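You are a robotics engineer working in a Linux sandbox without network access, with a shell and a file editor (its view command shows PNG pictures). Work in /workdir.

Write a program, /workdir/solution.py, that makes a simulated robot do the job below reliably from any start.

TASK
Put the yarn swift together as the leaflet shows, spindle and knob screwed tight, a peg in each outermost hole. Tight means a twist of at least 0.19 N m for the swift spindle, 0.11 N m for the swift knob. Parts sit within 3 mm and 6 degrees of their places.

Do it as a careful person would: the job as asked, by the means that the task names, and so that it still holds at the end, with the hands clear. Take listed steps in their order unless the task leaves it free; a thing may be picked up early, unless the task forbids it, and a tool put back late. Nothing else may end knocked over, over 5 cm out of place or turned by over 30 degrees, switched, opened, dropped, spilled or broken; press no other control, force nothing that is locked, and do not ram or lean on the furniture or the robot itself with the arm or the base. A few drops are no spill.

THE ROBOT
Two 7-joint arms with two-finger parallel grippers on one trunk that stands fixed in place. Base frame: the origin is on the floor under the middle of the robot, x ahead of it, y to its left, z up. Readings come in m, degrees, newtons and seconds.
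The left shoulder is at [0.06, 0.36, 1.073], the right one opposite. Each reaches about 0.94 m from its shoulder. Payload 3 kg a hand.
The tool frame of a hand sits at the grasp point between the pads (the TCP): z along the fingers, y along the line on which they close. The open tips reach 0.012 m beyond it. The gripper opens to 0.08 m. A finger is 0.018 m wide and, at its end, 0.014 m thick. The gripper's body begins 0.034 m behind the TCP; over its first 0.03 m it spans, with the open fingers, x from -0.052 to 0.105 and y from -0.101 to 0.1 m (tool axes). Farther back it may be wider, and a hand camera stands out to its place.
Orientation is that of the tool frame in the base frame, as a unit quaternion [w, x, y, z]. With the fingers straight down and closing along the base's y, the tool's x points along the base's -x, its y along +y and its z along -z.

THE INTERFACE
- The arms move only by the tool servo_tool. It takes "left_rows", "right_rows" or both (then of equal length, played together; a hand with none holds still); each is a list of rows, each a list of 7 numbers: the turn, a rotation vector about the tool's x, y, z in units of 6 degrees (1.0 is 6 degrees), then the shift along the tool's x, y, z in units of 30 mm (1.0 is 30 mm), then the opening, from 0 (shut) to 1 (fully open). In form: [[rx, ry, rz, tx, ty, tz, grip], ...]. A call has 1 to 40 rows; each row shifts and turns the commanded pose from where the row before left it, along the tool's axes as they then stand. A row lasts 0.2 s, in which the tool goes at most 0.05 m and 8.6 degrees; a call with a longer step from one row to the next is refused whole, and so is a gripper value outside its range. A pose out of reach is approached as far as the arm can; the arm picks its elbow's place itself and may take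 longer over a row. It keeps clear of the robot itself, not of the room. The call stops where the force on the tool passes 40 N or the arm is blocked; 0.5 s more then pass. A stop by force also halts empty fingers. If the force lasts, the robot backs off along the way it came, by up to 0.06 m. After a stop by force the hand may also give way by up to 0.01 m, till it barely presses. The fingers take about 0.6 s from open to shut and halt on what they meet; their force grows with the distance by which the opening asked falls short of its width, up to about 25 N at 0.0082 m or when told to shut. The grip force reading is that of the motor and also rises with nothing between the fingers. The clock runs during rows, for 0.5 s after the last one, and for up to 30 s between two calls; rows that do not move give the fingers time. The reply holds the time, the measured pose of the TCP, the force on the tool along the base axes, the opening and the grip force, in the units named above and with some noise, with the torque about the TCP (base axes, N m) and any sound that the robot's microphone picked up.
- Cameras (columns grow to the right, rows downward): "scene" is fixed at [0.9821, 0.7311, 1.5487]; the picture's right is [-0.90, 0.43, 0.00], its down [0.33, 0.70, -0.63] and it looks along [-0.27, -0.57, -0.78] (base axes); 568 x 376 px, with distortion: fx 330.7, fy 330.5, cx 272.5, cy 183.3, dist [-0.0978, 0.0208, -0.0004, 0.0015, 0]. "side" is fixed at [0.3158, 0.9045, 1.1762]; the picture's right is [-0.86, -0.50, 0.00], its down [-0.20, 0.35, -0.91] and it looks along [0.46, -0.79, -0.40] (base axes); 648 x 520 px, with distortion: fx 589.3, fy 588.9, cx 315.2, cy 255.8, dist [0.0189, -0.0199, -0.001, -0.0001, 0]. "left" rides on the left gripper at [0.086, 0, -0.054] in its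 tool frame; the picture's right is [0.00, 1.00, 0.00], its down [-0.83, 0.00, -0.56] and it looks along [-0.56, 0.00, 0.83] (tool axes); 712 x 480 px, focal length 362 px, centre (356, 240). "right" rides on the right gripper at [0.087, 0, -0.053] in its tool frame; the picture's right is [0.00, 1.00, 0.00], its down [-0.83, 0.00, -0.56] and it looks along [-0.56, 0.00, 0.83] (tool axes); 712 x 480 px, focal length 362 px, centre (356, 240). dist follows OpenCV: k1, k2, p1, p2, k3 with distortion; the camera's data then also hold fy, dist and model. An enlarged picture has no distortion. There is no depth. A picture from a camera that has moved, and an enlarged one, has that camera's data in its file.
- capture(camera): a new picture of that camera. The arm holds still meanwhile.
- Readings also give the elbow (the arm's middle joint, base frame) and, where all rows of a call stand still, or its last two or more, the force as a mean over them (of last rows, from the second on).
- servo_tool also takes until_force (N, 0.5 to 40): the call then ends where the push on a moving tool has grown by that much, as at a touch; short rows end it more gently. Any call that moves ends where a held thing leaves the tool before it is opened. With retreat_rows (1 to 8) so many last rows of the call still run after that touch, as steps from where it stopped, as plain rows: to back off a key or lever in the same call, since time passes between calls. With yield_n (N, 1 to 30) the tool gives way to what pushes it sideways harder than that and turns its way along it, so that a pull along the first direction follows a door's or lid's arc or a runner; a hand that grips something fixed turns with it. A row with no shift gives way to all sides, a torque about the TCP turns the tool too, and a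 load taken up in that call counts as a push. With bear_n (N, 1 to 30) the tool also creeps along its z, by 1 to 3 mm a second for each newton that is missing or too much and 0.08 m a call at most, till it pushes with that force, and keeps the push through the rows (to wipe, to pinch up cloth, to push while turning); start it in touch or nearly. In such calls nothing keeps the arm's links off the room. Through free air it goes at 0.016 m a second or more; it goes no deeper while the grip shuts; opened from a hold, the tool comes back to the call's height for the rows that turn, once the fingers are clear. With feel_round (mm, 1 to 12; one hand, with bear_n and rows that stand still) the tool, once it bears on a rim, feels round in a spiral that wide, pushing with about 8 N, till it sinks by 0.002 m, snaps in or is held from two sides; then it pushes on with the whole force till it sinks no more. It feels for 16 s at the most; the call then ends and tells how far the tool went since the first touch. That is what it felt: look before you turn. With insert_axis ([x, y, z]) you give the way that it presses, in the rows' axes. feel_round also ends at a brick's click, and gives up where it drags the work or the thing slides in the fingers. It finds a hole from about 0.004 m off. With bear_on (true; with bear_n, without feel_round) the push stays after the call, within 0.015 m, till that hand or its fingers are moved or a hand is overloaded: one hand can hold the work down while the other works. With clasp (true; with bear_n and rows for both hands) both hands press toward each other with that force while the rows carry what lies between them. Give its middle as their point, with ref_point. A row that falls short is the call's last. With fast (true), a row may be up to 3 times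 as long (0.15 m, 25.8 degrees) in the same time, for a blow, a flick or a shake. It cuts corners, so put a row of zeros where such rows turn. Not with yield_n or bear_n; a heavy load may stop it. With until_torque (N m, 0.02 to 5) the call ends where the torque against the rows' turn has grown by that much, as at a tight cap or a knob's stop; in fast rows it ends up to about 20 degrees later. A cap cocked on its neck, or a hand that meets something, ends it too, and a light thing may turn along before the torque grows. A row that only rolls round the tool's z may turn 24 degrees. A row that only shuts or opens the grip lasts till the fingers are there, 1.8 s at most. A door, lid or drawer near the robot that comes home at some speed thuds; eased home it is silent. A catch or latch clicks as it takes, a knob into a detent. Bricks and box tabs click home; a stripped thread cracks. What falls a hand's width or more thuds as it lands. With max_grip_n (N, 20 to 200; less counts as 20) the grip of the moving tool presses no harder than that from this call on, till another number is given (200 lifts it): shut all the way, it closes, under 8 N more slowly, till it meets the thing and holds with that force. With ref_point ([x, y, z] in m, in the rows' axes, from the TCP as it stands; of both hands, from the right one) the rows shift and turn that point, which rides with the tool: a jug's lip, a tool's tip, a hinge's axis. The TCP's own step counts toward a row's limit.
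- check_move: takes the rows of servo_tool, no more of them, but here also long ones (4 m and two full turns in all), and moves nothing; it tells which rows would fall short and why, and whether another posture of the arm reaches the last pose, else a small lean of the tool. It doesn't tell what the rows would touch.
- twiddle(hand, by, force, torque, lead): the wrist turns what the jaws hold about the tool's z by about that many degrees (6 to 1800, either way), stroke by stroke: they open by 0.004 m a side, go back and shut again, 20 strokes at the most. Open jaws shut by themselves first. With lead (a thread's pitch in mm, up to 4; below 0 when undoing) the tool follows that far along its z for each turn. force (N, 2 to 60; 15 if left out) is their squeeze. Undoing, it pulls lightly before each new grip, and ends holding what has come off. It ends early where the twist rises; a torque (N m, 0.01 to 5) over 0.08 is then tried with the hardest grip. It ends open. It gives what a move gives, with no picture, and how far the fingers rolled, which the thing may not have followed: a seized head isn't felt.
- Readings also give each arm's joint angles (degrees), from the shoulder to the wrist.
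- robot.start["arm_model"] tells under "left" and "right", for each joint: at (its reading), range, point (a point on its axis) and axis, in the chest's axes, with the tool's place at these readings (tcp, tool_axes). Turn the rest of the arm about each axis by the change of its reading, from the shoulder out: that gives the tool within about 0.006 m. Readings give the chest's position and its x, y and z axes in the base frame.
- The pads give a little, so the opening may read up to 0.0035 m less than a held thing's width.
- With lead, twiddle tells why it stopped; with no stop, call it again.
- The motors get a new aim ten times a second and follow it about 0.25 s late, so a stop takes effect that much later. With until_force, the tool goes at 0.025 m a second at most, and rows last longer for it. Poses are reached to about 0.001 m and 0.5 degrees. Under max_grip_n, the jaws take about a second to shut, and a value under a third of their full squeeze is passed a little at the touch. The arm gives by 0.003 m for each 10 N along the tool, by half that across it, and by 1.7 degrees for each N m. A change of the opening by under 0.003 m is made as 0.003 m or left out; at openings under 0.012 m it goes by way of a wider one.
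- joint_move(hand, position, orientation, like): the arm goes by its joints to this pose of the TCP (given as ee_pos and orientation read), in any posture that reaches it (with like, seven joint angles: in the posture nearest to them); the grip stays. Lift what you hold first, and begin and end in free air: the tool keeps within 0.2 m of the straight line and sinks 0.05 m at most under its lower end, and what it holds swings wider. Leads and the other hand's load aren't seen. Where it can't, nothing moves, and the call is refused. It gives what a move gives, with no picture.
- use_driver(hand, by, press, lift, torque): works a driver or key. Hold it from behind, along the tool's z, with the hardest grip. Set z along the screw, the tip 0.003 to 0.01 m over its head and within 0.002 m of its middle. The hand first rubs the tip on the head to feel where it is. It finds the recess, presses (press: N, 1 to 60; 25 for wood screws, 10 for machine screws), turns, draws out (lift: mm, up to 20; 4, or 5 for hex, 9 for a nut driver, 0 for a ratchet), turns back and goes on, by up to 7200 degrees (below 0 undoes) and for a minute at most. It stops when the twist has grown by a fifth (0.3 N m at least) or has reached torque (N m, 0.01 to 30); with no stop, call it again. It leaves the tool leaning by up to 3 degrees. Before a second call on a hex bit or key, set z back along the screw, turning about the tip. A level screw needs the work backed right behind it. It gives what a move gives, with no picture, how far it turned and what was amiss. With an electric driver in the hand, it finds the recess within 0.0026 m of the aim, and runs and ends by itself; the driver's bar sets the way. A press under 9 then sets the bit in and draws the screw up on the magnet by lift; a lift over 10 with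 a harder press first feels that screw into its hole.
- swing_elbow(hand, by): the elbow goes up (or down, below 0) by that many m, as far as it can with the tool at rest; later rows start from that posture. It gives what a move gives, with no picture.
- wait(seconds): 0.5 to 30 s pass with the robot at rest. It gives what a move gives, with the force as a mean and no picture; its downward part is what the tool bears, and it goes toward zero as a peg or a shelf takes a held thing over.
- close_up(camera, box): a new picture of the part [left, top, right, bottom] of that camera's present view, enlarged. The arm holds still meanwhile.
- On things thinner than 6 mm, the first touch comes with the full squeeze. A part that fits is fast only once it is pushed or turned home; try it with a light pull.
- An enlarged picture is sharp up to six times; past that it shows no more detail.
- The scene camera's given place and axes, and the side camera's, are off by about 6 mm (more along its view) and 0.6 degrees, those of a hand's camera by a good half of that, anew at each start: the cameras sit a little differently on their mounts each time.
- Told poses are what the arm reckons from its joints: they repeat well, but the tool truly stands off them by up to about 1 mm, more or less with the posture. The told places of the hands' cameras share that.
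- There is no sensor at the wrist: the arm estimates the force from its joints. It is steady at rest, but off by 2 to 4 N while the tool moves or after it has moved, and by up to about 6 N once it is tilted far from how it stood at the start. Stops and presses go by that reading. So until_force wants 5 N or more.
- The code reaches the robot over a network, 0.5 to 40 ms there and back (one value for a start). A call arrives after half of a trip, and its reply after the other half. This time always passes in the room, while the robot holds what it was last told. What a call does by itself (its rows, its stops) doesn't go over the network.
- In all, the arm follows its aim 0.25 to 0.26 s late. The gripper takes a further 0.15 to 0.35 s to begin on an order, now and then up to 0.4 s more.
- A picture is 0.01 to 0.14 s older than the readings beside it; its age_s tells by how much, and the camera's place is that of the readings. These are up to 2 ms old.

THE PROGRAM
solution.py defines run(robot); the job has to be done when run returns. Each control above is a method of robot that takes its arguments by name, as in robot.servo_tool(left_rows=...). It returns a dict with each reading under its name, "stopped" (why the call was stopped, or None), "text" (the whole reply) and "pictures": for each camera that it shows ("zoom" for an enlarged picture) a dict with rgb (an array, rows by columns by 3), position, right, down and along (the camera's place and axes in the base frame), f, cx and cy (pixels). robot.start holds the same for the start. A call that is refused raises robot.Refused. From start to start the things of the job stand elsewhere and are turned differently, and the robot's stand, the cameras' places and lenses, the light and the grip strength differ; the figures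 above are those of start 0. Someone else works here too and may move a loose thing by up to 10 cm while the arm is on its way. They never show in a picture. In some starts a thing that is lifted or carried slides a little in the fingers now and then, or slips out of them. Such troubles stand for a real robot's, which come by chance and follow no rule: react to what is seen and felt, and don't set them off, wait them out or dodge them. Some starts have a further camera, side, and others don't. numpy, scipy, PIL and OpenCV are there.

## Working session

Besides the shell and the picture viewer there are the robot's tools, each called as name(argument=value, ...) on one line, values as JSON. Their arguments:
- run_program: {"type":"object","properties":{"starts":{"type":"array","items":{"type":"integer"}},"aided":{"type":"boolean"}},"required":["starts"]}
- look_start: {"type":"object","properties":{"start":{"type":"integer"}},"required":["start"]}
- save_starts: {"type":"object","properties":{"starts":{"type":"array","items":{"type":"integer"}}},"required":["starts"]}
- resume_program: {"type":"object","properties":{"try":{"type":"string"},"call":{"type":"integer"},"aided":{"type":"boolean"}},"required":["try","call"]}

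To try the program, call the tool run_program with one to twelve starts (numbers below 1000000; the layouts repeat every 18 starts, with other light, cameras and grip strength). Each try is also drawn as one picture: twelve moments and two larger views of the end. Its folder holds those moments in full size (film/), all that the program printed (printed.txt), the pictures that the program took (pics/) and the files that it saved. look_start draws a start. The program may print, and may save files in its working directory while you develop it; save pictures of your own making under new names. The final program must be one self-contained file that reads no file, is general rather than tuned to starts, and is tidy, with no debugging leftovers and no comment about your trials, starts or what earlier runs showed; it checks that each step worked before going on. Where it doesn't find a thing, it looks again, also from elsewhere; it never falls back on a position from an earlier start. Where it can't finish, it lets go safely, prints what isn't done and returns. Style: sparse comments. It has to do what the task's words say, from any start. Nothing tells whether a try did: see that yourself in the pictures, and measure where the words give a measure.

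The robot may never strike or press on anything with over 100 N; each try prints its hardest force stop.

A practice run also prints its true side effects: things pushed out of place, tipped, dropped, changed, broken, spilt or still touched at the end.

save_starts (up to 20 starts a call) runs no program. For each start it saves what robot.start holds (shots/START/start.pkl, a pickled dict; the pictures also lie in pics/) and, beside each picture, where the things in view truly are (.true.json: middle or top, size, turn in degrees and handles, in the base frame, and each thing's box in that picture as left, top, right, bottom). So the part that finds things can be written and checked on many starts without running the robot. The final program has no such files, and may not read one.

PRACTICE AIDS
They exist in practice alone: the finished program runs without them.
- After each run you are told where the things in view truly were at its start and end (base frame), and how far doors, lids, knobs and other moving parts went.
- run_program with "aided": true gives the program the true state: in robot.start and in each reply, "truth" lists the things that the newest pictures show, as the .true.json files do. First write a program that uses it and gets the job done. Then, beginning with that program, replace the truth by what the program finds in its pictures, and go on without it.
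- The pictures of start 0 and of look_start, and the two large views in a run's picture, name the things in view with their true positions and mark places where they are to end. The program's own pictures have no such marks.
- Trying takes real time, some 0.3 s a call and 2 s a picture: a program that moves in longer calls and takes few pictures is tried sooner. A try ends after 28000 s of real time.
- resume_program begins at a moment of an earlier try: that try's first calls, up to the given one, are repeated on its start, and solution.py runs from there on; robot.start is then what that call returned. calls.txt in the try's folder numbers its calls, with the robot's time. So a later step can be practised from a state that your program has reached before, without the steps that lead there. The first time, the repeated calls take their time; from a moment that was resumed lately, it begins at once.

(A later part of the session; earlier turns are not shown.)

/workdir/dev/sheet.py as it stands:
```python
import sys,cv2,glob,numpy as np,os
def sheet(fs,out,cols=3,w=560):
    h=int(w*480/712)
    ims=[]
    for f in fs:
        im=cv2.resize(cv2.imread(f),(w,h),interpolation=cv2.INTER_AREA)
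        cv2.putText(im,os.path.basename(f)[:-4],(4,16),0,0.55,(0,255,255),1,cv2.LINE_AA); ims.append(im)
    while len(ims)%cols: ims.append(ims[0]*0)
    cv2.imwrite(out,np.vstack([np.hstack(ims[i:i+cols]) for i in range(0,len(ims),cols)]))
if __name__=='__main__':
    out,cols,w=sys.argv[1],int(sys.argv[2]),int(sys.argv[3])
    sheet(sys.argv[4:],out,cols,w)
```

View /workdir/view/s.png

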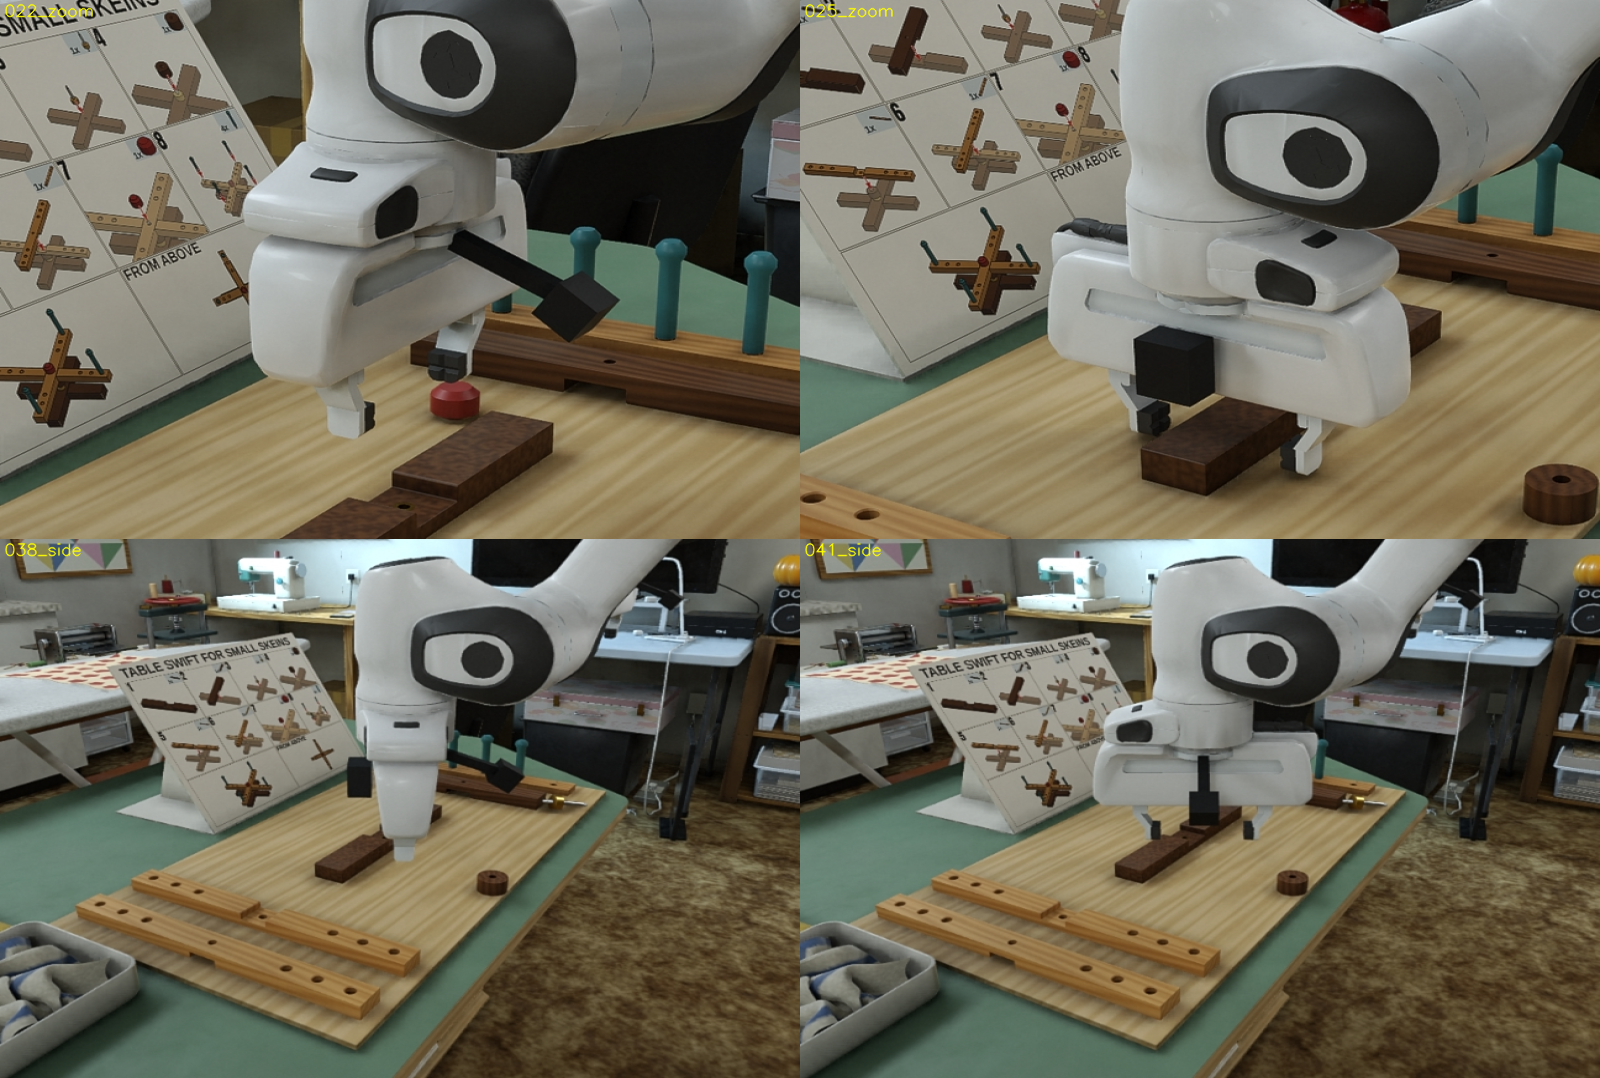

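```bash
cd /workdir; cat > dev/lib0.py <<'EOF'
import numpy as np, cv2, pickle
from scipy.spatial.transform import Rotation as Rot
np.set_printoptions(precision=4, suppress=True, linewidth=160)
DOWN = np.diag([-1., 1, -1])
def rot(axis, deg):
    a = np.array(axis, float); return Rot.from_rotvec(a/np.linalg.norm(a)*np.radians(deg)).as_matrix()
X, Y, Z = np.eye(3)
def box_of(p, P, half):
    d = np.array(P)-p['position']; z=d@p['along']
    u=p['cx']+p['f']*(d@p['right'])/z; v=p['cy']+p['f']*(d@p['down'])/z
    h=half*p['f']/z; H,W=p['rgb'].shape[:2]
    return [int(max(0,u-h*W/H)),int(max(0,v-h)),int(min(W,u+h*W/H)),int(min(H,v+h))]
def extra(r):
    keys=('t:','left_','right_','chest')
    return ' | '.join(l for l in r['text'].split('\n') if not l.startswith(keys) and 'joints allow' not in l)
def side(robot,P,half,names=(),cam='side'):
    r=robot.close_up(camera=cam, box=box_of(SIDE[cam],P,half))
    for t in r.get('truth',[]):
        if any(n in t['name'] for n in names): print('   TRUE',t['name'],t['centre'],t['yaw'],t['tilt'])
    return r
SIDE={'side':{'position': np.array([0.3158, 0.9045, 1.1762]), 'right': np.array([-0.8646, -0.5024,  0.    ]), 'down': np.array([-0.2028,  0.349 , -0.9149]), 'along': np.array([ 0.4596, -0.7911, -0.4037]), 'f': 589.3, 'cx': 315.2, 'cy': 255.8,'rgb':np.zeros((520,648))},
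 'scene':{'position': np.array([0.9821, 0.7311, 1.5487]), 'right': np.array([-0.9043,  0.4268,  0.    ]), 'down': np.array([ 0.331 ,  0.7012, -0.6315]), 'along': np.array([-0.2696, -0.5711, -0.7754]), 'f': 330.7, 'cx': 272.5, 'cy': 183.3,'rgb':np.zeros((376,568))}}
class Arm:
    def __init__(s, robot, side):
        s.robot, s.side = robot, side
        s.take(robot.start); s.grip = 1.0 if s.width>0.075 else 0.0
        s.cp, s.cR = s.p, s.R
    def take(s, r):
        s.r = r
        s.p = np.array(r[s.side+'_ee_pos']); q = r[s.side+'_orientation']
        s.R = Rot.from_quat([q[1],q[2],q[3],q[0]]).as_matrix()
        s.F = np.array(r[s.side+'_wrist_force']); s.M=np.array(r[s.side+'_moment']); s.width = r[s.side+'_grip_width']; s.q=r[s.side+'_joint angles']
        return r
    def sync(s): s.cp, s.cR = s.p, s.R
    def rows(s, p, R, step=0.03, turn=7.0, grip=None):
        p = np.array(p, float)
        if grip is not None: s.grip = grip
        rv = Rot.from_matrix(s.cR.T@R).as_rotvec()
        n = int(max(1, np.ceil(np.linalg.norm(p-s.cp)/step), np.ceil(np.degrees(np.linalg.norm(rv))/turn)))
        out = []
        for i in range(n):
            Ri = s.cR@Rot.from_rotvec(rv*i/n).as_matrix()
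            out.append([*np.degrees(rv/n)/6, *(Ri.T@(p-s.cp)/n/0.03), s.grip])
        return [[float(v) for v in r] for r in out]
    def servo(s, rows, **kw):
        return s.take(s.robot.servo_tool(**{s.side+'_rows': rows}, **kw))
    def say(s,tag):
        print(s.side[0].upper(), tag, (s.p*1000).round(1), 'F', s.F, 'M', s.M, 'w', s.width, s.r[s.side+'_finger_force'], 't', s.r['t'], extra(s.r))
    def go(s, p, R=None, step=0.03, grip=None, rest=0, **kw):
        R = s.cR if R is None else R; p=np.array(p,float)
        rows = s.rows(p, R, step, grip=grip) + [[0,0,0,0,0,0,s.grip]]*rest
        while rows:
            r = s.servo(rows[:40], **kw); rows = rows[40:]
            if r['stopped']: break
        ang=np.degrees(Rot.from_matrix(s.R@R.T).magnitude())
        if r['stopped'] or np.linalg.norm(s.p-p)>0.003 or ang>1.5: s.sync()
        else: s.cp,s.cR=p,R
        s.say(f'go err {((s.p-p)*1000).round(1)} {ang:.1f}d')
        return r
    def jaws(s, g, **kw):
        s.grip = g
        r = s.servo([[0,0,0,0,0,0,g]], **kw); s.say(f'jaws {g}')
        return r
    def still(s,n=3,**kw):
        r = s.servo([[0,0,0,0,0,0,s.grip]]*n, **kw); s.say(f'still {kw}')
        if kw: s.sync()
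        return r
    def shot(s):
        s.pic = s.robot.capture(camera=s.side)['pictures'][s.side]; return s.pic
    def zoom(s, P, half):
        return s.robot.close_up(camera=s.side, box=box_of(s.pic, P, half))['pictures']['zoom']
EOF
cat dev/lib0.py > solution.py; cat >> solution.py <<'EOF'
def run(robot):
    L, Rr = Arm(robot,'left'), Arm(robot,'right')
    Rr.go([0.5,-0.4,1.0])
    R=rot(Y,-12)@DOWN
    L.go([0.715,-0.077,0.90],R)
    L.go([0.715,-0.077,0.80],R,grip=0.8)
    L.go([0.715,-0.077,0.744],R)
    L.jaws(0); 
    L.go([0.715,-0.077,0.785],R)
    L.shot()
    L.go([0.715,0.168,0.785],R)
    L.go([0.715,0.168,0.772],R)
    L.shot(); side(robot,[0.755,0.168,0.75],0.07,['foot','base'])
    L.go([0.715,0.168,0.740],R,until_force=6,step=0.003)
    side(robot,[0.755,0.168,0.75],0.07,['foot','base'])
    L.still(bear_n=8,feel_round=3,insert_axis=list(L.R.T@-Z))
    side(robot,[0.755,0.168,0.75],0.07,['foot','base'])
    L.jaws(0.8)
    L.go([0.715,0.168,0.82],R)
    side(robot,[0.755,0.168,0.75],0.07,['foot','base'])
    L.shot()
EOF
```

```text
(no output)
```

run_program(starts=[0], aided=true)

```text
start 0: the program ran to its end; ended at 22 s after 19 calls; force stops 2, the hardest at 46 N; side effects: none; picture: runs/006_start0/film.png
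truly, at the start (base frame, m): cross foot middle [0.755, -0.077, 0.74], turned 0.0 degrees; spacer ring middle [0.578, 0.221, 0.739], turned 174.0 degrees; lower arm middle [0.755, 0.418, 0.738], turned 0.0 degrees; upper arm middle [0.755, 0.493, 0.738], turned 0.0 degrees; yarn peg middle [0.695, -0.162, 0.774], turned -90.0 degrees; yarn peg middle [0.755, -0.162, 0.774], turned -90.0 degrees; yarn peg middle [0.815, -0.162, 0.774], turned -90.0 degrees; yarn peg middle [0.875, -0.162, 0.774], turned -90.0 degrees; swift spindle middle [0.591, -0.085, 0.74], turned -132.0 degrees; swift knob middle [0.813, 0.012, 0.74], turned -22.0 degrees; swift base middle [0.755, 0.168, 0.74], turned -90.0 degrees; swift board middle [0.755, 0.168, 0.73], turned -90.0 degrees
truly, at the end (base frame, m): cross foot middle [0.755, -0.077, 0.74], turned 0.0 degrees; spacer ring middle [0.578, 0.221, 0.739], turned 174.0 degrees; lower arm middle [0.755, 0.418, 0.738], turned 0.0 degrees; upper arm middle [0.755, 0.493, 0.738], turned 0.0 degrees; yarn peg middle [0.69, -0.163, 0.774], turned -91.0 degrees; yarn peg middle [0.755, -0.162, 0.774], turned -90.0 degrees; yarn peg middle [0.815, -0.162, 0.774], turned -90.0 degrees; yarn peg middle [0.875, -0.162, 0.774], turned -90.0 degrees; swift spindle middle [0.592, -0.086, 0.74], turned -98.0 degrees; swift knob middle [0.813, 0.012, 0.74], turned -22.0 degrees; swift base middle [0.755, 0.168, 0.74], turned -90.0 degrees; swift board middle [0.755, 0.168, 0.73], turned -90.0 degrees; swift leaflet middle [1.086, 0.042, 0.853], turned -88.0 degrees
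[-0.3 -0.3  0.1] 0.2d [ 499.7 -400.3 1000.1] F [0.  1.1 0. ] M [-0.02  0.    0.14] w 0.0801 0.0 t 1.8 
L go err [0.7 0.1 0.7] 0.6d [715.7 -76.9 900.7] F [ 1.  -0.6 -1.1] M [-0.05  0.19 -0.19] w 0.0801 0.1 t 4.9 
L go err [ 0.4 -0.5  0.4] 0.2d [715.4 -77.5 800.4] F [ 0.7 -0.2 -0.3] M [-0.12  0.01 -0.03] w 0.064 0.0 t 6.3 
L go err [ 7.3 -8.  33.4] 5.5d [722.3 -85.  777.4] F [-0.5 -1.6 -1.1] M [ 0.22 -0.17  0.09] w 0.064 0.1 t 7.4 stops so far: 1, the hardest at 46 N | stopped in row 2 (left hand): the force on the tool passed its limit at 46 N (the readings are from after the stop); the commanded pose is now the measured one
L jaws 0 [724.3 -84.  780.5] F [-0.9 -2.  -2. ] M [ 0.19 -0.12  0.04] w 0.0 19.6 t 9.0 stops so far: 1, the hardest at 46 N
L go err [1.4 0.9 3.2] 1.4d [716.4 -76.1 788.2] F [-1.8  0.6 -0.2] M [-0.04 -0.25 -0.13] w 0.0 19.6 t 9.9 stops so far: 1, the hardest at 46 N
L go err [ 0.  -1.5  0.7] 0.3d [715.  166.5 785.7] F [-1.   0.  -0.9] M [-0.05 -0.25 -0.02] w 0.0 19.4 t 12.3 stops so far: 1, the hardest at 46 N
L go err [ 0.4 -0.3  0.1] 0.2d [715.4 167.7 772.1] F [-0.5 -0.6  0. ] M [-0.03 -0.06 -0.03] w 0.0 19.1 t 13.2 stops so far: 1, the hardest at 46 N
   TRUE cross foot [0.755, -0.077, 0.74] 0.0 0
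   TRUE swift base [0.755, 0.168, 0.74] -90.0 0
L go err [ 0.1 -0.2  2.6] 0.1d [715.1 167.8 742.6] F [-1.6 -0.3  2.2] M [ 0.01 -0.22  0.09] w 0.0 19.2 t 16.0 stops so far: 1, the hardest at 46 N
   TRUE cross foot [0.755, -0.077, 0.74] 0.0 0
   TRUE swift base [0.755, 0.168, 0.74] -90.0 0
L still {'bear_n': 8, 'feel_round': 3, 'insert_axis': [np.float64(0.2089359819510701), np.float64(-0.0002101971649407144), np.float64(0.977929297681225)]} [716.6 167.4 742.6] F [-1.2 -2.2 -0.2] M [ 0.24 -0.2   0.04] w 0.0101 0.2 t 19.4 the left tool went since the first touch: [0.0017, -0.0004, 0.0] | stops so far: 2, the hardest at 46 N | stopped in row 3 (left hand): the force on the tool passed its limit at 40 N (the readings are from after the stop); the commanded pose is now the measured one
   TRUE cross foot [0.755, -0.077, 0.74] 0.0 0
   TRUE swift base [0.755, 0.168, 0.74] -90.0 0
L jaws 0.8 [716.4 167.3 742.6] F [-1.  -0.5 -0.8] M [ 0.01 -0.14 -0.03] w 0.0642 0.1 t 20.9 stops so far: 2, the hardest at 46 N
L go err [ 0.4  0.  -0.3] 0.1d [715.4 168.  819.7] F [-0.2 -0.9 -2.1] M [ 0.01 -0.14 -0.14] w 0.0642 0.0 t 22.1 stops so far: 2, the hardest at 46 N
   TRUE cross foot [0.755, -0.077, 0.74] 0.0 0
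   TRUE swift base [0.755, 0.168, 0.74] -90.0 0
```

```bash
cd /workdir; sed -i "s/and 'joints allow' not in l/and 'joints allow' not in l and 'stops so far' not in l/" dev/lib0.py; cat dev/lib0.py > solution.py; cat >> solution.py <<'EOF'
def run(robot):
    L, Rr = Arm(robot,'left'), Arm(robot,'right')
    Rr.go([0.5,-0.4,1.0])
    R=rot(Y,-25)@DOWN
    L.go([0.665,-0.077,0.90],R)
    L.go([0.665,-0.077,0.80],R,grip=0.8)
    L.go([0.665,-0.077,0.745],R,until_force=10)
    L.jaws(0); 
    L.go([0.665,-0.077,0.785],R)
    L.shot()
    L.go([0.665,0.168,0.785],R)
    L.go([0.665,0.168,0.772],R)
    L.shot(); side(robot,[0.755,0.168,0.75],0.07,['foot','base'])
    L.go([0.665,0.168,0.744],R,until_force=6,step=0.003)
    side(robot,[0.755,0.168,0.75],0.07,['foot','base'])
    L.jaws(0.8)
    L.go([0.665,0.168,0.82],R)
    side(robot,[0.755,0.168,0.75],0.07,['foot','base'])
    L.go([0.755,0.168,0.80],DOWN,grip=1,rest=2)
    L.shot(); L.zoom([0.755,0.168,0.75],0.03)
EOF
```

```text
(no output)
```

run_program(starts=[0], aided=true)

```text
start 0: the program ran to its end; ended at 22 s after 19 calls; force stops 0; side effects: none; picture: runs/007_start0/film.png
truly, at the start (base frame, m): cross foot middle [0.755, -0.077, 0.74], turned 0.0 degrees; spacer ring middle [0.578, 0.221, 0.739], turned 174.0 degrees; lower arm middle [0.755, 0.418, 0.738], turned 0.0 degrees; upper arm middle [0.755, 0.493, 0.738], turned 0.0 degrees; yarn peg middle [0.695, -0.162, 0.774], turned -90.0 degrees; yarn peg middle [0.755, -0.162, 0.774], turned -90.0 degrees; yarn peg middle [0.815, -0.162, 0.774], turned -90.0 degrees; yarn peg middle [0.875, -0.162, 0.774], turned -90.0 degrees; swift spindle middle [0.591, -0.085, 0.74], turned -132.0 degrees; swift knob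 middle [0.813, 0.012, 0.74], turned -22.0 degrees; swift base middle [0.755, 0.168, 0.74], turned -90.0 degrees; swift board middle [0.755, 0.168, 0.73], turned -90.0 degrees
truly, at the end (base frame, m): cross foot middle [0.754, 0.167, 0.74], turned 0.0 degrees; spacer ring middle [0.578, 0.221, 0.739], turned 174.0 degrees; lower arm middle [0.755, 0.418, 0.738], turned 0.0 degrees; upper arm middle [0.755, 0.493, 0.738], turned 0.0 degrees; yarn peg middle [0.695, -0.162, 0.774], turned -90.0 degrees; yarn peg middle [0.755, -0.162, 0.774], turned -90.0 degrees; yarn peg middle [0.815, -0.162, 0.774], turned -90.0 degrees; yarn peg middle [0.875, -0.162, 0.774], turned -90.0 degrees; swift spindle middle [0.592, -0.086, 0.74], turned -98.0 degrees; swift knob middle [0.813, 0.012, 0.74], turned -22.0 degrees; swift base middle [0.755, 0.168, 0.74], turned -90.0 degrees; swift board middle [0.755, 0.168, 0.73], turned -90.0 degrees; swift leaflet middle [1.086, 0.042, 0.853], turned -88.0 degrees
R go err [-0.3 -0.3 -0.7] 0.2d [ 499.7 -400.3  999.3] F [0.1 1.2 0. ] M [ 0.03 -0.03  0.16] w 0.0801 0.1 t 1.8 
L go err [0.2 0.4 0.1] 0.2d [665.2 -76.6 900.1] F [ 0.7 -0.7 -1.1] M [ 0.06  0.05 -0.14] w 0.0801 0.0 t 5.2 
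L go err [ 0.4 -0.1  0.5] 0.1d [665.4 -77.1 800.5] F [-0.2 -0.8  0.2] M [ 0.01 -0.01 -0.13] w 0.064 0.1 t 6.6 
L go err [-0.4  0.1 -0.2] 0.2d [664.6 -76.9 744.8] F [ 0.9 -0.3  1.3] M [-0.07  0.23  0.02] w 0.064 0.1 t 9.3 
L jaws 0 [664.5 -77.1 744.8] F [ 0.9 -0.4  0.9] M [-0.02  0.21  0.03] w 0.0398 25.2 t 11.0 
L go err [0.2 0.7 0.3] 0.3d [665.2 -76.3 785.3] F [-1.2  0.3 -2.4] M [-0.16 -0.02 -0.25] w 0.0398 25.3 t 11.9 
L go err [ 0.  -0.4  0.1] 0.2d [665.  167.6 785.1] F [-1.2 -0.2 -2.1] M [-0.1   0.01 -0.2 ] w 0.0398 24.6 t 14.3 
L go err [ 0.   0.6 -0.1] 0.2d [665.  168.6 771.9] F [-0.3 -1.2 -0.1] M [ 0.11  0.14 -0.07] w 0.0398 25.2 t 15.2 
   TRUE cross foot [0.755, 0.168, 0.767] 0.0 0
   TRUE swift base [0.755, 0.168, 0.74] -90.0 0
L go err [-1.1 -0.5  0.9] 0.2d [663.9 167.5 744.9] F [0.2 0.8 0.9] M [-0.23  0.09  0.06] w 0.0398 24.8 t 17.9 
   TRUE cross foot [0.754, 0.167, 0.74] 0.0 0
   TRUE swift base [0.755, 0.168, 0.74] -90.0 0
L jaws 0.8 [664.  167.5 743.8] F [ 0.1 -0.5  1.8] M [-0.07  0.06  0.1 ] w 0.064 0.0 t 19.1 
L go err [-0.7  0.3  0.4] 0.1d [664.3 168.3 820.4] F [-0.1 -0.1 -2.8] M [-0.07 -0.2  -0.14] w 0.064 0.1 t 20.2 
   TRUE cross foot [0.754, 0.167, 0.74] 0.0 0
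   TRUE swift base [0.755, 0.168, 0.74] -90.0 0
L go err [-0.3 -0.1 -0.2] 0.2d [754.7 167.9 799.8] F [-1.  -0.5  1.1] M [-0.05 -0.08 -0.1 ] w 0.0798 0.0 t 22.0
```

```bash
cd /workdir; python3 dev/sheet.py view/s.png 3 520 $(ls runs/007_start0/pics/*.png | grep -v 000_ | tail -6)
```

```text
(no output)
```

View /workdir/view/s.png

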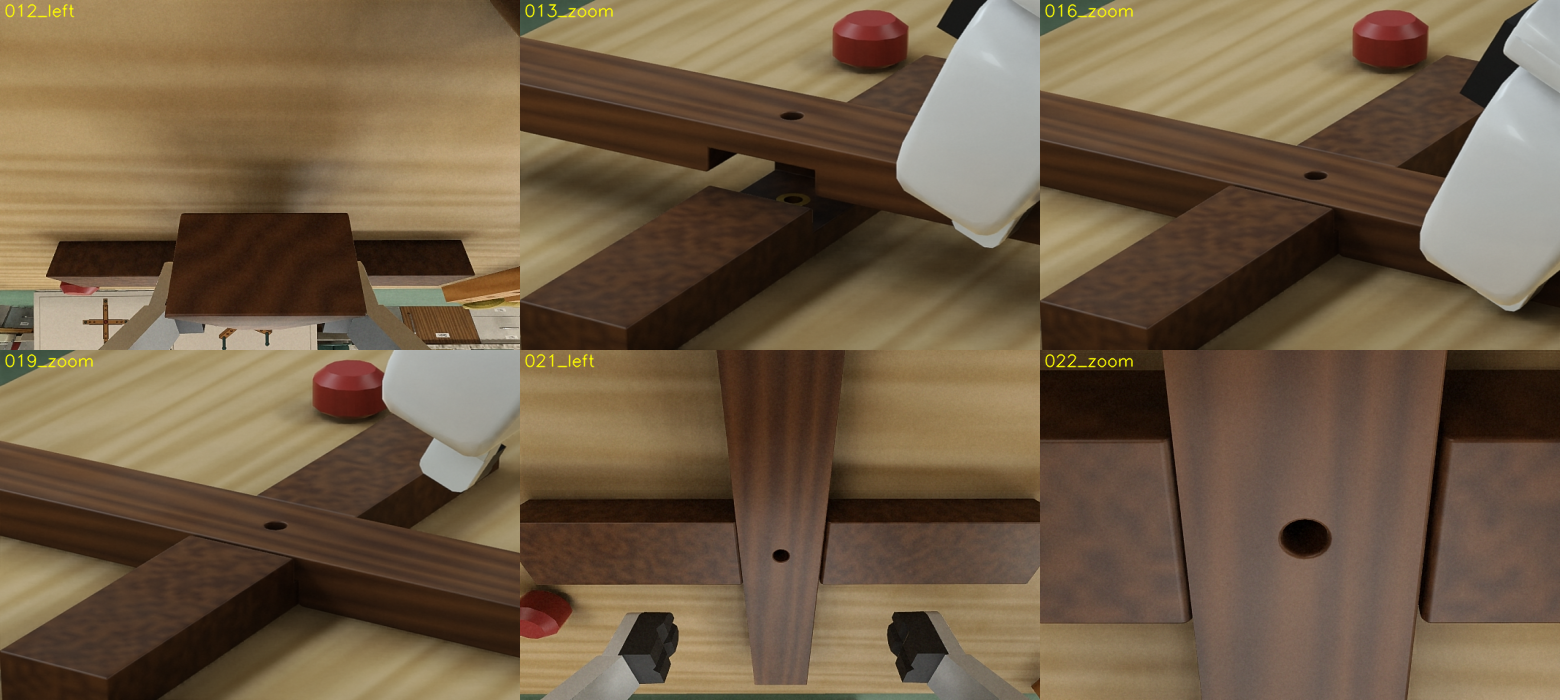

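```bash
cd /workdir; cat dev/lib0.py > solution.py; cat >> solution.py <<'EOF'
def run(robot):
    robot.start=robot.wait(seconds=0.5)
    L, Rr = Arm(robot,'left'), Arm(robot,'right')
    L.go([0.745,0.168,0.78],DOWN,grip=0)
    L.go([0.745,0.168,0.75],DOWN,until_force=6,step=0.003)
    L.still(10,bear_n=28)
    side(robot,[0.755,0.168,0.75],0.07,['foot','base'])
    L.go([0.745,0.168,0.79],DOWN)
    L.go([0.70,0.168,0.79],DOWN,grip=0.8)
    L.go([0.70,0.168,0.746],DOWN); L.jaws(0)
    L.go([0.70,0.168,0.751],DOWN)
    side(robot,[0.755,0.168,0.75],0.07,['foot','base'])
    L.go([0.70,0.168,0.746],DOWN,until_force=6); L.jaws(1)
    L.go([0.70,0.168,0.85],DOWN)
    L.go([0.55,0.42,0.98],rot(Z,30)@DOWN)
    side(robot,[0.55,0.42,1.04],0.09)
    L.go([0.55,0.42,0.98],rot(Z,120)@DOWN)
    side(robot,[0.55,0.42,1.04],0.09)
    L.go([0.55,0.42,0.98],rot(Z,-150+180+180)@rot(Z,-1)@DOWN) if 0 else None
    L.go([0.55,0.42,0.98],DOWN)
    Rr.go([0.62,-0.085,0.86], DOWN, rest=3); Rr.shot(); Rr.zoom([0.591,-0.085,0.74],0.045)
    side(robot,[0.59,-0.085,0.74],0.04,['spindle'])
    Rr.go([0.62,-0.085,0.86], DOWN, rest=30); Rr.go([0.62,-0.085,0.86], DOWN, rest=30); Rr.zoom([0.591,-0.085,0.74],0.045)
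    side(robot,[0.59,-0.085,0.74],0.04,['spindle'])
EOF
```

```text
(no output)
```

resume_program(try="007_start0", call=19, aided=true)

```text
start 0: the program ran to its end; ended at 66 s after 27 calls; force stops 0; side effects: none; picture: runs/008_start0/film.png
truly, at the start (base frame, m): cross foot middle [0.755, -0.077, 0.74], turned 0.0 degrees; spacer ring middle [0.578, 0.221, 0.739], turned 174.0 degrees; lower arm middle [0.755, 0.418, 0.738], turned 0.0 degrees; upper arm middle [0.755, 0.493, 0.738], turned 0.0 degrees; yarn peg middle [0.695, -0.162, 0.774], turned -90.0 degrees; yarn peg middle [0.755, -0.162, 0.774], turned -90.0 degrees; yarn peg middle [0.815, -0.162, 0.774], turned -90.0 degrees; yarn peg middle [0.875, -0.162, 0.774], turned -90.0 degrees; swift spindle middle [0.591, -0.085, 0.74], turned -132.0 degrees; swift knob middle [0.813, 0.012, 0.74], turned -22.0 degrees; swift base middle [0.755, 0.168, 0.74], turned -90.0 degrees; swift board middle [0.755, 0.168, 0.73], turned -90.0 degrees
truly, at the end (base frame, m): cross foot middle [0.754, 0.168, 0.74], turned 0.0 degrees; spacer ring middle [0.578, 0.221, 0.739], turned 174.0 degrees; lower arm middle [0.755, 0.418, 0.738], turned 0.0 degrees; upper arm middle [0.755, 0.493, 0.738], turned 0.0 degrees; yarn peg middle [0.695, -0.162, 0.774], turned -90.0 degrees; yarn peg middle [0.755, -0.162, 0.774], turned -90.0 degrees; yarn peg middle [0.815, -0.162, 0.774], turned -90.0 degrees; yarn peg middle [0.875, -0.162, 0.774], turned -90.0 degrees; swift spindle middle [0.592, -0.086, 0.74], turned -98.0 degrees; swift knob middle [0.813, 0.012, 0.74], turned -22.0 degrees; swift board middle [0.755, 0.168, 0.73], turned -90.0 degrees; swift base middle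 [0.754, 0.168, 0.74], turned -90.0 degrees
L go err [0.2 0.3 0.1] 0.3d [745.2 168.3 780.1] F [-0.1 -1.2  1.4] M [ 0.05 -0.12 -0.01] w 0.0 19.8 t 24.6 
L go err [ 0.1 -0.2 13. ] 0.3d [745.1 167.8 763. ] F [-0.8 -0.7  0.7] M [ 0.11 -0.18  0.03] w 0.0 20.0 t 27.0 stopped in row 9 (left hand): the force on the tool changed by as much as was asked; the commanded pose now lies on the row's line, as far along as the tool got
L still {'bear_n': 28} [745.1 167.7 762.9] F [-16.    4.   29.4] M [0.13 0.   0.04] w 0.0 19.8 t 29.5 
   TRUE cross foot [0.754, 0.167, 0.74] 0.0 0
   TRUE swift base [0.755, 0.168, 0.74] -90.0 0
L go err [ -0.2   0.3 -15. ] 0.3d [744.8 168.3 775. ] F [-0.2 -0.6 -0.5] M [-0.04 -0.01 -0.19] w 0.0 19.6 t 30.3 
L go err [0.5 0.2 0.8] 0.4d [700.5 168.2 790.8] F [-1.6  0.3  0.5] M [-0.12 -0.28 -0.09] w 0.0634 0.1 t 31.8 
L go err [0.2 0.  0.3] 0.1d [700.2 168.  746.3] F [-2.2 -1.5  0.9] M [ 0.07 -0.26 -0.04] w 0.0634 0.0 t 32.7 
L jaws 0 [700.  167.9 746.3] F [-1.3 -0.8  1.4] M [ 0.07 -0.07 -0.05] w 0.0398 24.8 t 34.4 
L go err [-0.4  0.1  0.3] 0.2d [699.6 168.1 751.3] F [-0.8 -0.4 -2.7] M [ 0.   -0.11 -0.27] w 0.0398 24.7 t 35.1 
   TRUE cross foot [0.754, 0.168, 0.745] 0.0 0
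   TRUE swift base [0.754, 0.168, 0.74] -90.0 0
L go err [-0.2  0.   0.5] 0.1d [699.8 168.  746.5] F [-0.3 -1.5  0. ] M [ 0.   -0.08 -0.03] w 0.0398 24.7 t 35.9 
L jaws 1 [699.8 168.  746.6] F [-0.5 -1.1  0.9] M [-0.02 -0.12  0.01] w 0.0798 0.0 t 37.1 
L go err [ 0.2  0.5 -0.1] 0.1d [700.2 168.5 849.9] F [ 0.1 -2.2 -0.7] M [ 0.26 -0.03 -0.03] w 0.0798 0.1 t 38.4 
L go err [-0.6  0.  -0.3] 0.2d [549.4 420.  979.7] F [-1.3  0.7 -0.2] M [-0.08 -0.17 -0.11] w 0.0798 0.1 t 41.2 
L go err [ 0.2 -0.4  0.1] 0.5d [550.2 419.6 980.1] F [-0.4 -0.6  0. ] M [-0.04 -0.01 -0.01] w 0.0798 0.1 t 44.4 
L go err [ 0.1 -0.8  0. ] 0.3d [550.1 419.2 980. ] F [-2.1 -1.6 -0.7] M [ 0.07 -0.31 -0.05] w 0.0798 0.0 t 48.6 
R go err [-0.4  0.   0.6] 0.2d [619.6 -85.  860.6] F [-0.5 -0.3  0.5] M [ 0.   -0.21  0.08] w 0.0801 0.1 t 52.4 
   TRUE swift spindle [0.592, -0.086, 0.74] -98.0 102
R go err [-0.4  0.   0.6] 0.2d [619.6 -85.  860.6] F [-0.6 -0.3  0.6] M [ 0.01 -0.21  0.08] w 0.0801 0.0 t 59.3 
R go err [-0.4  0.   0.6] 0.2d [619.6 -85.  860.6] F [-0.5 -0.2  0.5] M [-0.02 -0.22  0.08] w 0.0801 0.0 t 66.0 
   TRUE swift spindle [0.592, -0.086, 0.74] -98.0 102
```

```bash
cd /workdir; python3 dev/sheet.py view/s.png 3 560 $(ls runs/008_start0/pics/*.png | grep -v 000_ | tail -7 | sed -n '1,5p;7p')
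```

```text
(no output)
```

View /workdir/view/s.png

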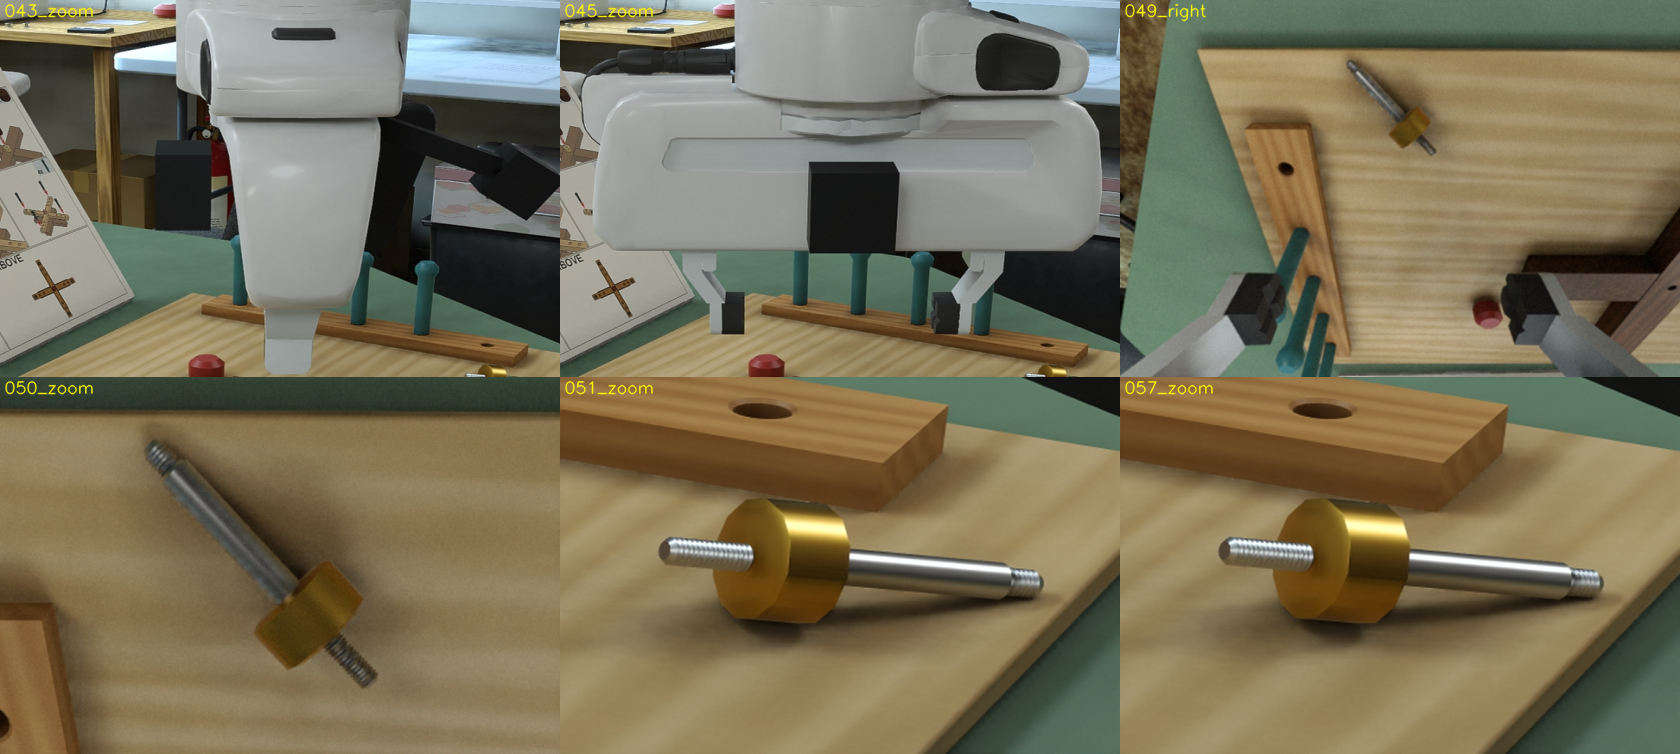

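```bash
cd /workdir; python3 - <<'EOF'
import json,numpy as np
c=json.load(open('runs/008_start0/pics/050_zoom.json'))
def bp(u,v,z):
    u*=712/560; v*=712/560
    d=np.array(c['along'])+np.array(c['right'])*(u-c['cx'])/c['f']+np.array(c['down'])*(v-c['cy'])/c['f']
    p=np.array(c['position']); return p+d*(z-p[2])/d[2]
a=bp(151,445-377,0.732); b=bp(371,682-377,0.748); print(a,b,(a+b)/2,np.linalg.norm(a-b),(a-b)/np.linalg.norm(a-b))
EOF
cat dev/lib0.py > solution.py; cat >> solution.py <<'EOF'
def frame(x,z):
    z=np.array(z,float); z/=np.linalg.norm(z); x=np.array(x,float); x=x-z*(x@z); x/=np.linalg.norm(x)
    return np.column_stack([x,np.cross(z,x),z])
def run(robot):
    robot.start=robot.wait(seconds=0.5)
    L, Rr = Arm(robot,'left'), Arm(robot,'right')
    ah=np.array([-0.68,-0.73,0]); ah/=np.linalg.norm(ah)
    a=ah*np.cos(np.radians(12))-Z*np.sin(np.radians(12))
    c=np.array([0.592,-0.086,0.740])-0.0145*a
    t=np.radians(20)
    R=frame(ah,-Z*np.cos(t)+ah*np.sin(t))
    g=c-R[:,2]*0.002
    Rr.go(g+[0,0,0.1],R,grip=0.6); Rr.go(g,R,until_force=10); Rr.jaws(0)
    Rr.go(g+[0,0,0.12],R,rest=2)
    Rr.shot(); Rr.zoom(Rr.p+a*0.015,0.04)
    al=R.T@a; cl=R.T@(c-g)
    RL=rot(X,-60)@rot(Z,-90)@DOWN
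    A=-RL[:,2]; h=RL[:,0]
    P=np.array([0.62,0.08,0.92])
    RG=frame(np.cos(np.radians(32))*A-np.sin(np.radians(32))*h, np.sin(np.radians(32))*A+np.cos(np.radians(32))*h)
    print(RG@al,A)
    Rr.go(P-RG@cl,RG); print(Rr.q)
    gl=P+A*0.026
    L.go(gl+A*0.07,RL,grip=0.5); print(L.q)
    L.go(gl+A*0.03,RL,rest=2)
    L.shot(); L.zoom(P+A*0.015,0.04)
    L.go(gl,RL,until_force=8)
    side(robot,P,0.12,['spindle'],'scene')
    L.jaws(0); L.shot()
    Rr.jaws(0.6)
    Rr.go(Rr.cp-RG[:,2]*0.08)
    L.shot(); L.zoom(P+A*0.005,0.04)
    Rr.go([0.5,-0.35,1.0],DOWN)
    L.go([0.754,0.168,0.87],DOWN)
    L.go([0.754,0.168,0.815],DOWN,rest=2)
    L.shot(); L.zoom([0.754,0.168,0.78],0.035)
    side(robot,[0.754,0.168,0.78],0.04,['spindle','foot','base'])
EOF
```

```text
[ 0.56533998 -0.1145942   0.732     ] [ 0.61773074 -0.06240591  0.748     ] [ 0.59153536 -0.08850006  0.74      ] 0.07565982735839766 [-0.69245145 -0.68977549 -0.21147286]
```

resume_program(try="008_start0", call=40, aided=true)

```text
start 0: the program ran to its end; ended at 88 s after 26 calls; force stops 0; side effects: swift spindle is still touched; picture: runs/009_start0/film.png
truly, at the start (base frame, m): cross foot middle [0.755, -0.077, 0.74], turned 0.0 degrees; spacer ring middle [0.578, 0.221, 0.739], turned 174.0 degrees; lower arm middle [0.755, 0.418, 0.738], turned 0.0 degrees; upper arm middle [0.755, 0.493, 0.738], turned 0.0 degrees; yarn peg middle [0.695, -0.162, 0.774], turned -90.0 degrees; yarn peg middle [0.755, -0.162, 0.774], turned -90.0 degrees; yarn peg middle [0.815, -0.162, 0.774], turned -90.0 degrees; yarn peg middle [0.875, -0.162, 0.774], turned -90.0 degrees; swift spindle middle [0.591, -0.085, 0.74], turned -132.0 degrees; swift knob middle [0.813, 0.012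, 0.74], turned -22.0 degrees; swift base middle [0.755, 0.168, 0.74], turned -90.0 degrees; swift board middle [0.755, 0.168, 0.73], turned -90.0 degrees
truly, at the end (base frame, m): cross foot middle [0.754, 0.168, 0.74], turned 0.0 degrees; spacer ring middle [0.578, 0.221, 0.739], turned 174.0 degrees; lower arm middle [0.755, 0.418, 0.738], turned 0.0 degrees; upper arm middle [0.755, 0.493, 0.738], turned 0.0 degrees; yarn peg middle [0.695, -0.162, 0.774], turned -90.0 degrees; yarn peg middle [0.755, -0.162, 0.774], turned -90.0 degrees; yarn peg middle [0.815, -0.162, 0.774], turned -90.0 degrees; yarn peg middle [0.875, -0.162, 0.774], turned -90.0 degrees; swift spindle middle [0.754, 0.168, 0.803], turned -8.0 degrees; swift knob middle [0.813, 0.012, 0.74], turned -22.0 degrees; swift base middle [0.754, 0.168, 0.74], turned -90.0 degrees; swift board middle [0.755, 0.168, 0.73], turned -90.0 degrees; swift leaflet middle [1.086, 0.042, 0.853], turned -88.0 degrees
R go err [ 0.8 -0.3  0.3] 0.4d [602.9 -75.4 845.2] F [-0.4  0.3  0.2] M [-0.09  0.03  0.16] w 0.0481 0.0 t 55.6 
R go err [ 0.6  0.5 -0.2] 0.4d [602.7 -74.6 744.7] F [-0.6  1.8  0.9] M [-0.23 -0.05  0.24] w 0.0481 0.2 t 60.2 
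R jaws 0 [602.7 -74.8 744.5] F [-1.   1.3 -0.2] M [-0.21 -0.15  0.09] w 0.0252 25.2 t 62.0 
R go err [ 0.3 -0.3  0.2] 0.2d [602.4 -75.4 865.1] F [-2.5  1.3 -1.8] M [-0.26 -0.16  0.18] w 0.0252 24.9 t 63.8 
[0.    0.866 0.5  ] [-0.     0.866  0.5  ]
R go err [0.4 0.6 0.5] 0.2d [620.4  78.8 921.4] F [-0.2  0.6 -2.1] M [ 0.55 -0.03 -0.05] w 0.0252 25.3 t 68.6 
[6.3, 37.0, 28.3, 103.5, 77.0, 38.3, 52.7]
L go err [0.2 0.1 0.1] 0.2d [620.2 163.2 968.1] F [-2.9 -2.6 -2.1] M [-0.14 -0.01  0.23] w 0.0398 0.0 t 72.2 
[-11.8, 18.8, 18.6, 119.7, 67.8, 60.7, -130.3]
L go err [ 0.5  0.6 -0.4] 0.4d [620.5 129.1 947.6] F [-2.  -1.5 -3.3] M [-0.42 -0.04  0.22] w 0.0398 0.1 t 73.5 
L go err [-0.1  0.3 -0.3] 0.3d [619.9 102.8 932.7] F [-1.6 -1.1 -1.2] M [-0.07  0.07  0.27] w 0.0398 0.1 t 75.4 
   TRUE swift spindle [0.62, 0.093, 0.928] -104.0 60
L jaws 0 [619.8 102.8 932.6] F [-2.5 -0.3 -1.8] M [-0.18  0.06  0.26] w 0.0078 24.3 t 76.8 
R jaws 0.6 [620.2  78.1 921.2] F [ 0.   3.1 -0.9] M [0.36 0.05 0.1 ] w 0.0484 0.0 t 78.0 
R go err [-0.1  0.4  0.4] 0.2d [619.9   8.  958.9] F [ 0.6  3.5 -0.5] M [0.27 0.15 0.04] w 0.0484 0.0 t 79.1 
R go err [ 1.4 -0.7  0.5] 0.6d [ 501.4 -350.7 1000.5] F [ 1.   2.  -0.6] M [-0.24  0.14  0.08] w 0.0484 0.1 t 83.0 
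L go err [-0.2  1.  -1.2] 0.4d [753.8 169.  868.8] F [ 0.3  0.1 -1.3] M [-0.2  -0.09 -0.07] w 0.0078 25.7 t 86.5 
L go err [-0.4  0.3 -1.2] 0.3d [753.6 168.3 813.8] F [-1.7  0.6  0. ] M [-0.12 -0.27 -0.01] w 0.0078 25.4 t 87.9 
   TRUE cross foot [0.754, 0.168, 0.74] 0.0 0
   TRUE swift spindle [0.754, 0.168, 0.803] -8.0 0
   TRUE swift base [0.754, 0.168, 0.74] -90.0 0
```

```bash
cd /workdir; tail -3 runs/009_start0/calls.txt; python3 dev/sheet.py view/s.png 3 500 $(ls runs/009_start0/pics/*.png | grep -v 000_ | tail -11 | sed -n '1,5p;7,11p' | sed '6d')
```

```text
64 87.9 s capture
65 88.0 s close_up
66 88.0 s close_up
```

View /workdir/view/s.png

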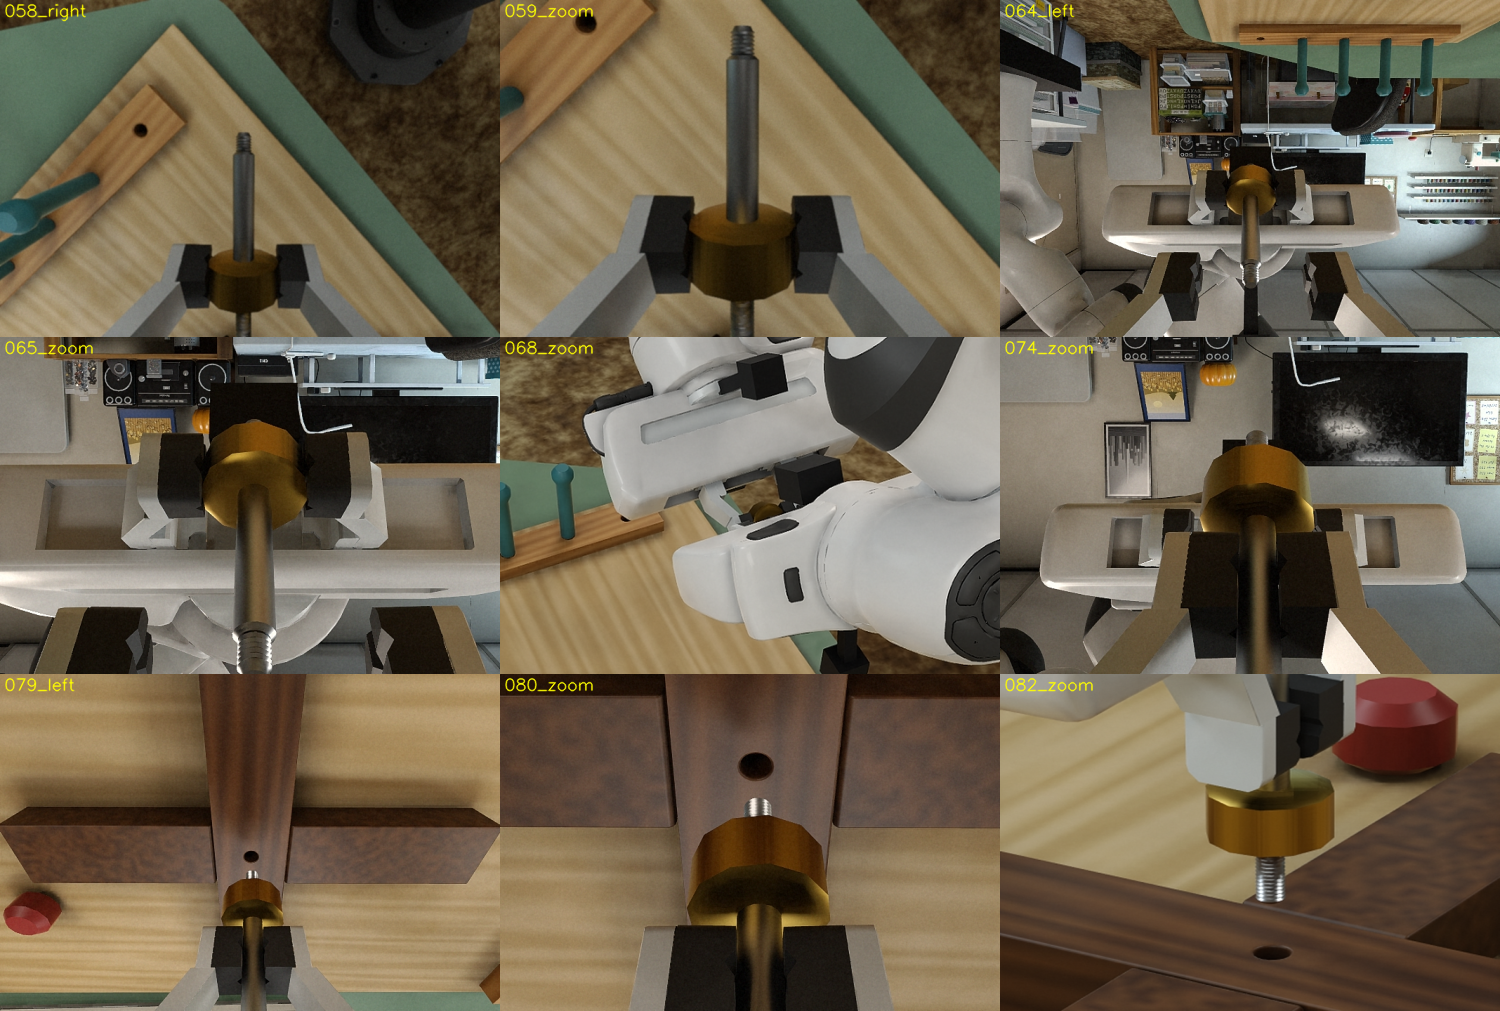

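```bash
cd /workdir; cat dev/lib0.py > solution.py; cat >> solution.py <<'EOF'
def run(robot):
    robot.start=robot.wait(seconds=0.5)
    L, Rr = Arm(robot,'left'), Arm(robot,'right')
    L.cp=np.array([0.754,0.168,0.815]); L.cR=DOWN
    N=['spindle','foot','base']
    L.go([0.754,0.168,0.780],DOWN,until_force=6,step=0.002)
    side(robot,[0.754,0.168,0.77],0.04,N)
    L.take(robot.twiddle(hand='left',by=720,force=15,torque=0.25,lead=1.0)); L.say('tw')
    side(robot,[0.754,0.168,0.77],0.04,N)
    L.take(robot.twiddle(hand='left',by=1800,force=15,torque=0.25,lead=1.0)); L.say('tw')
    side(robot,[0.754,0.168,0.77],0.04,N)
    L.take(robot.twiddle(hand='left',by=720,force=25,torque=0.25,lead=1.0)); L.say('tw')
    side(robot,[0.754,0.168,0.77],0.04,N)
    print(L.q)
EOF
```

```text
(no output)
```

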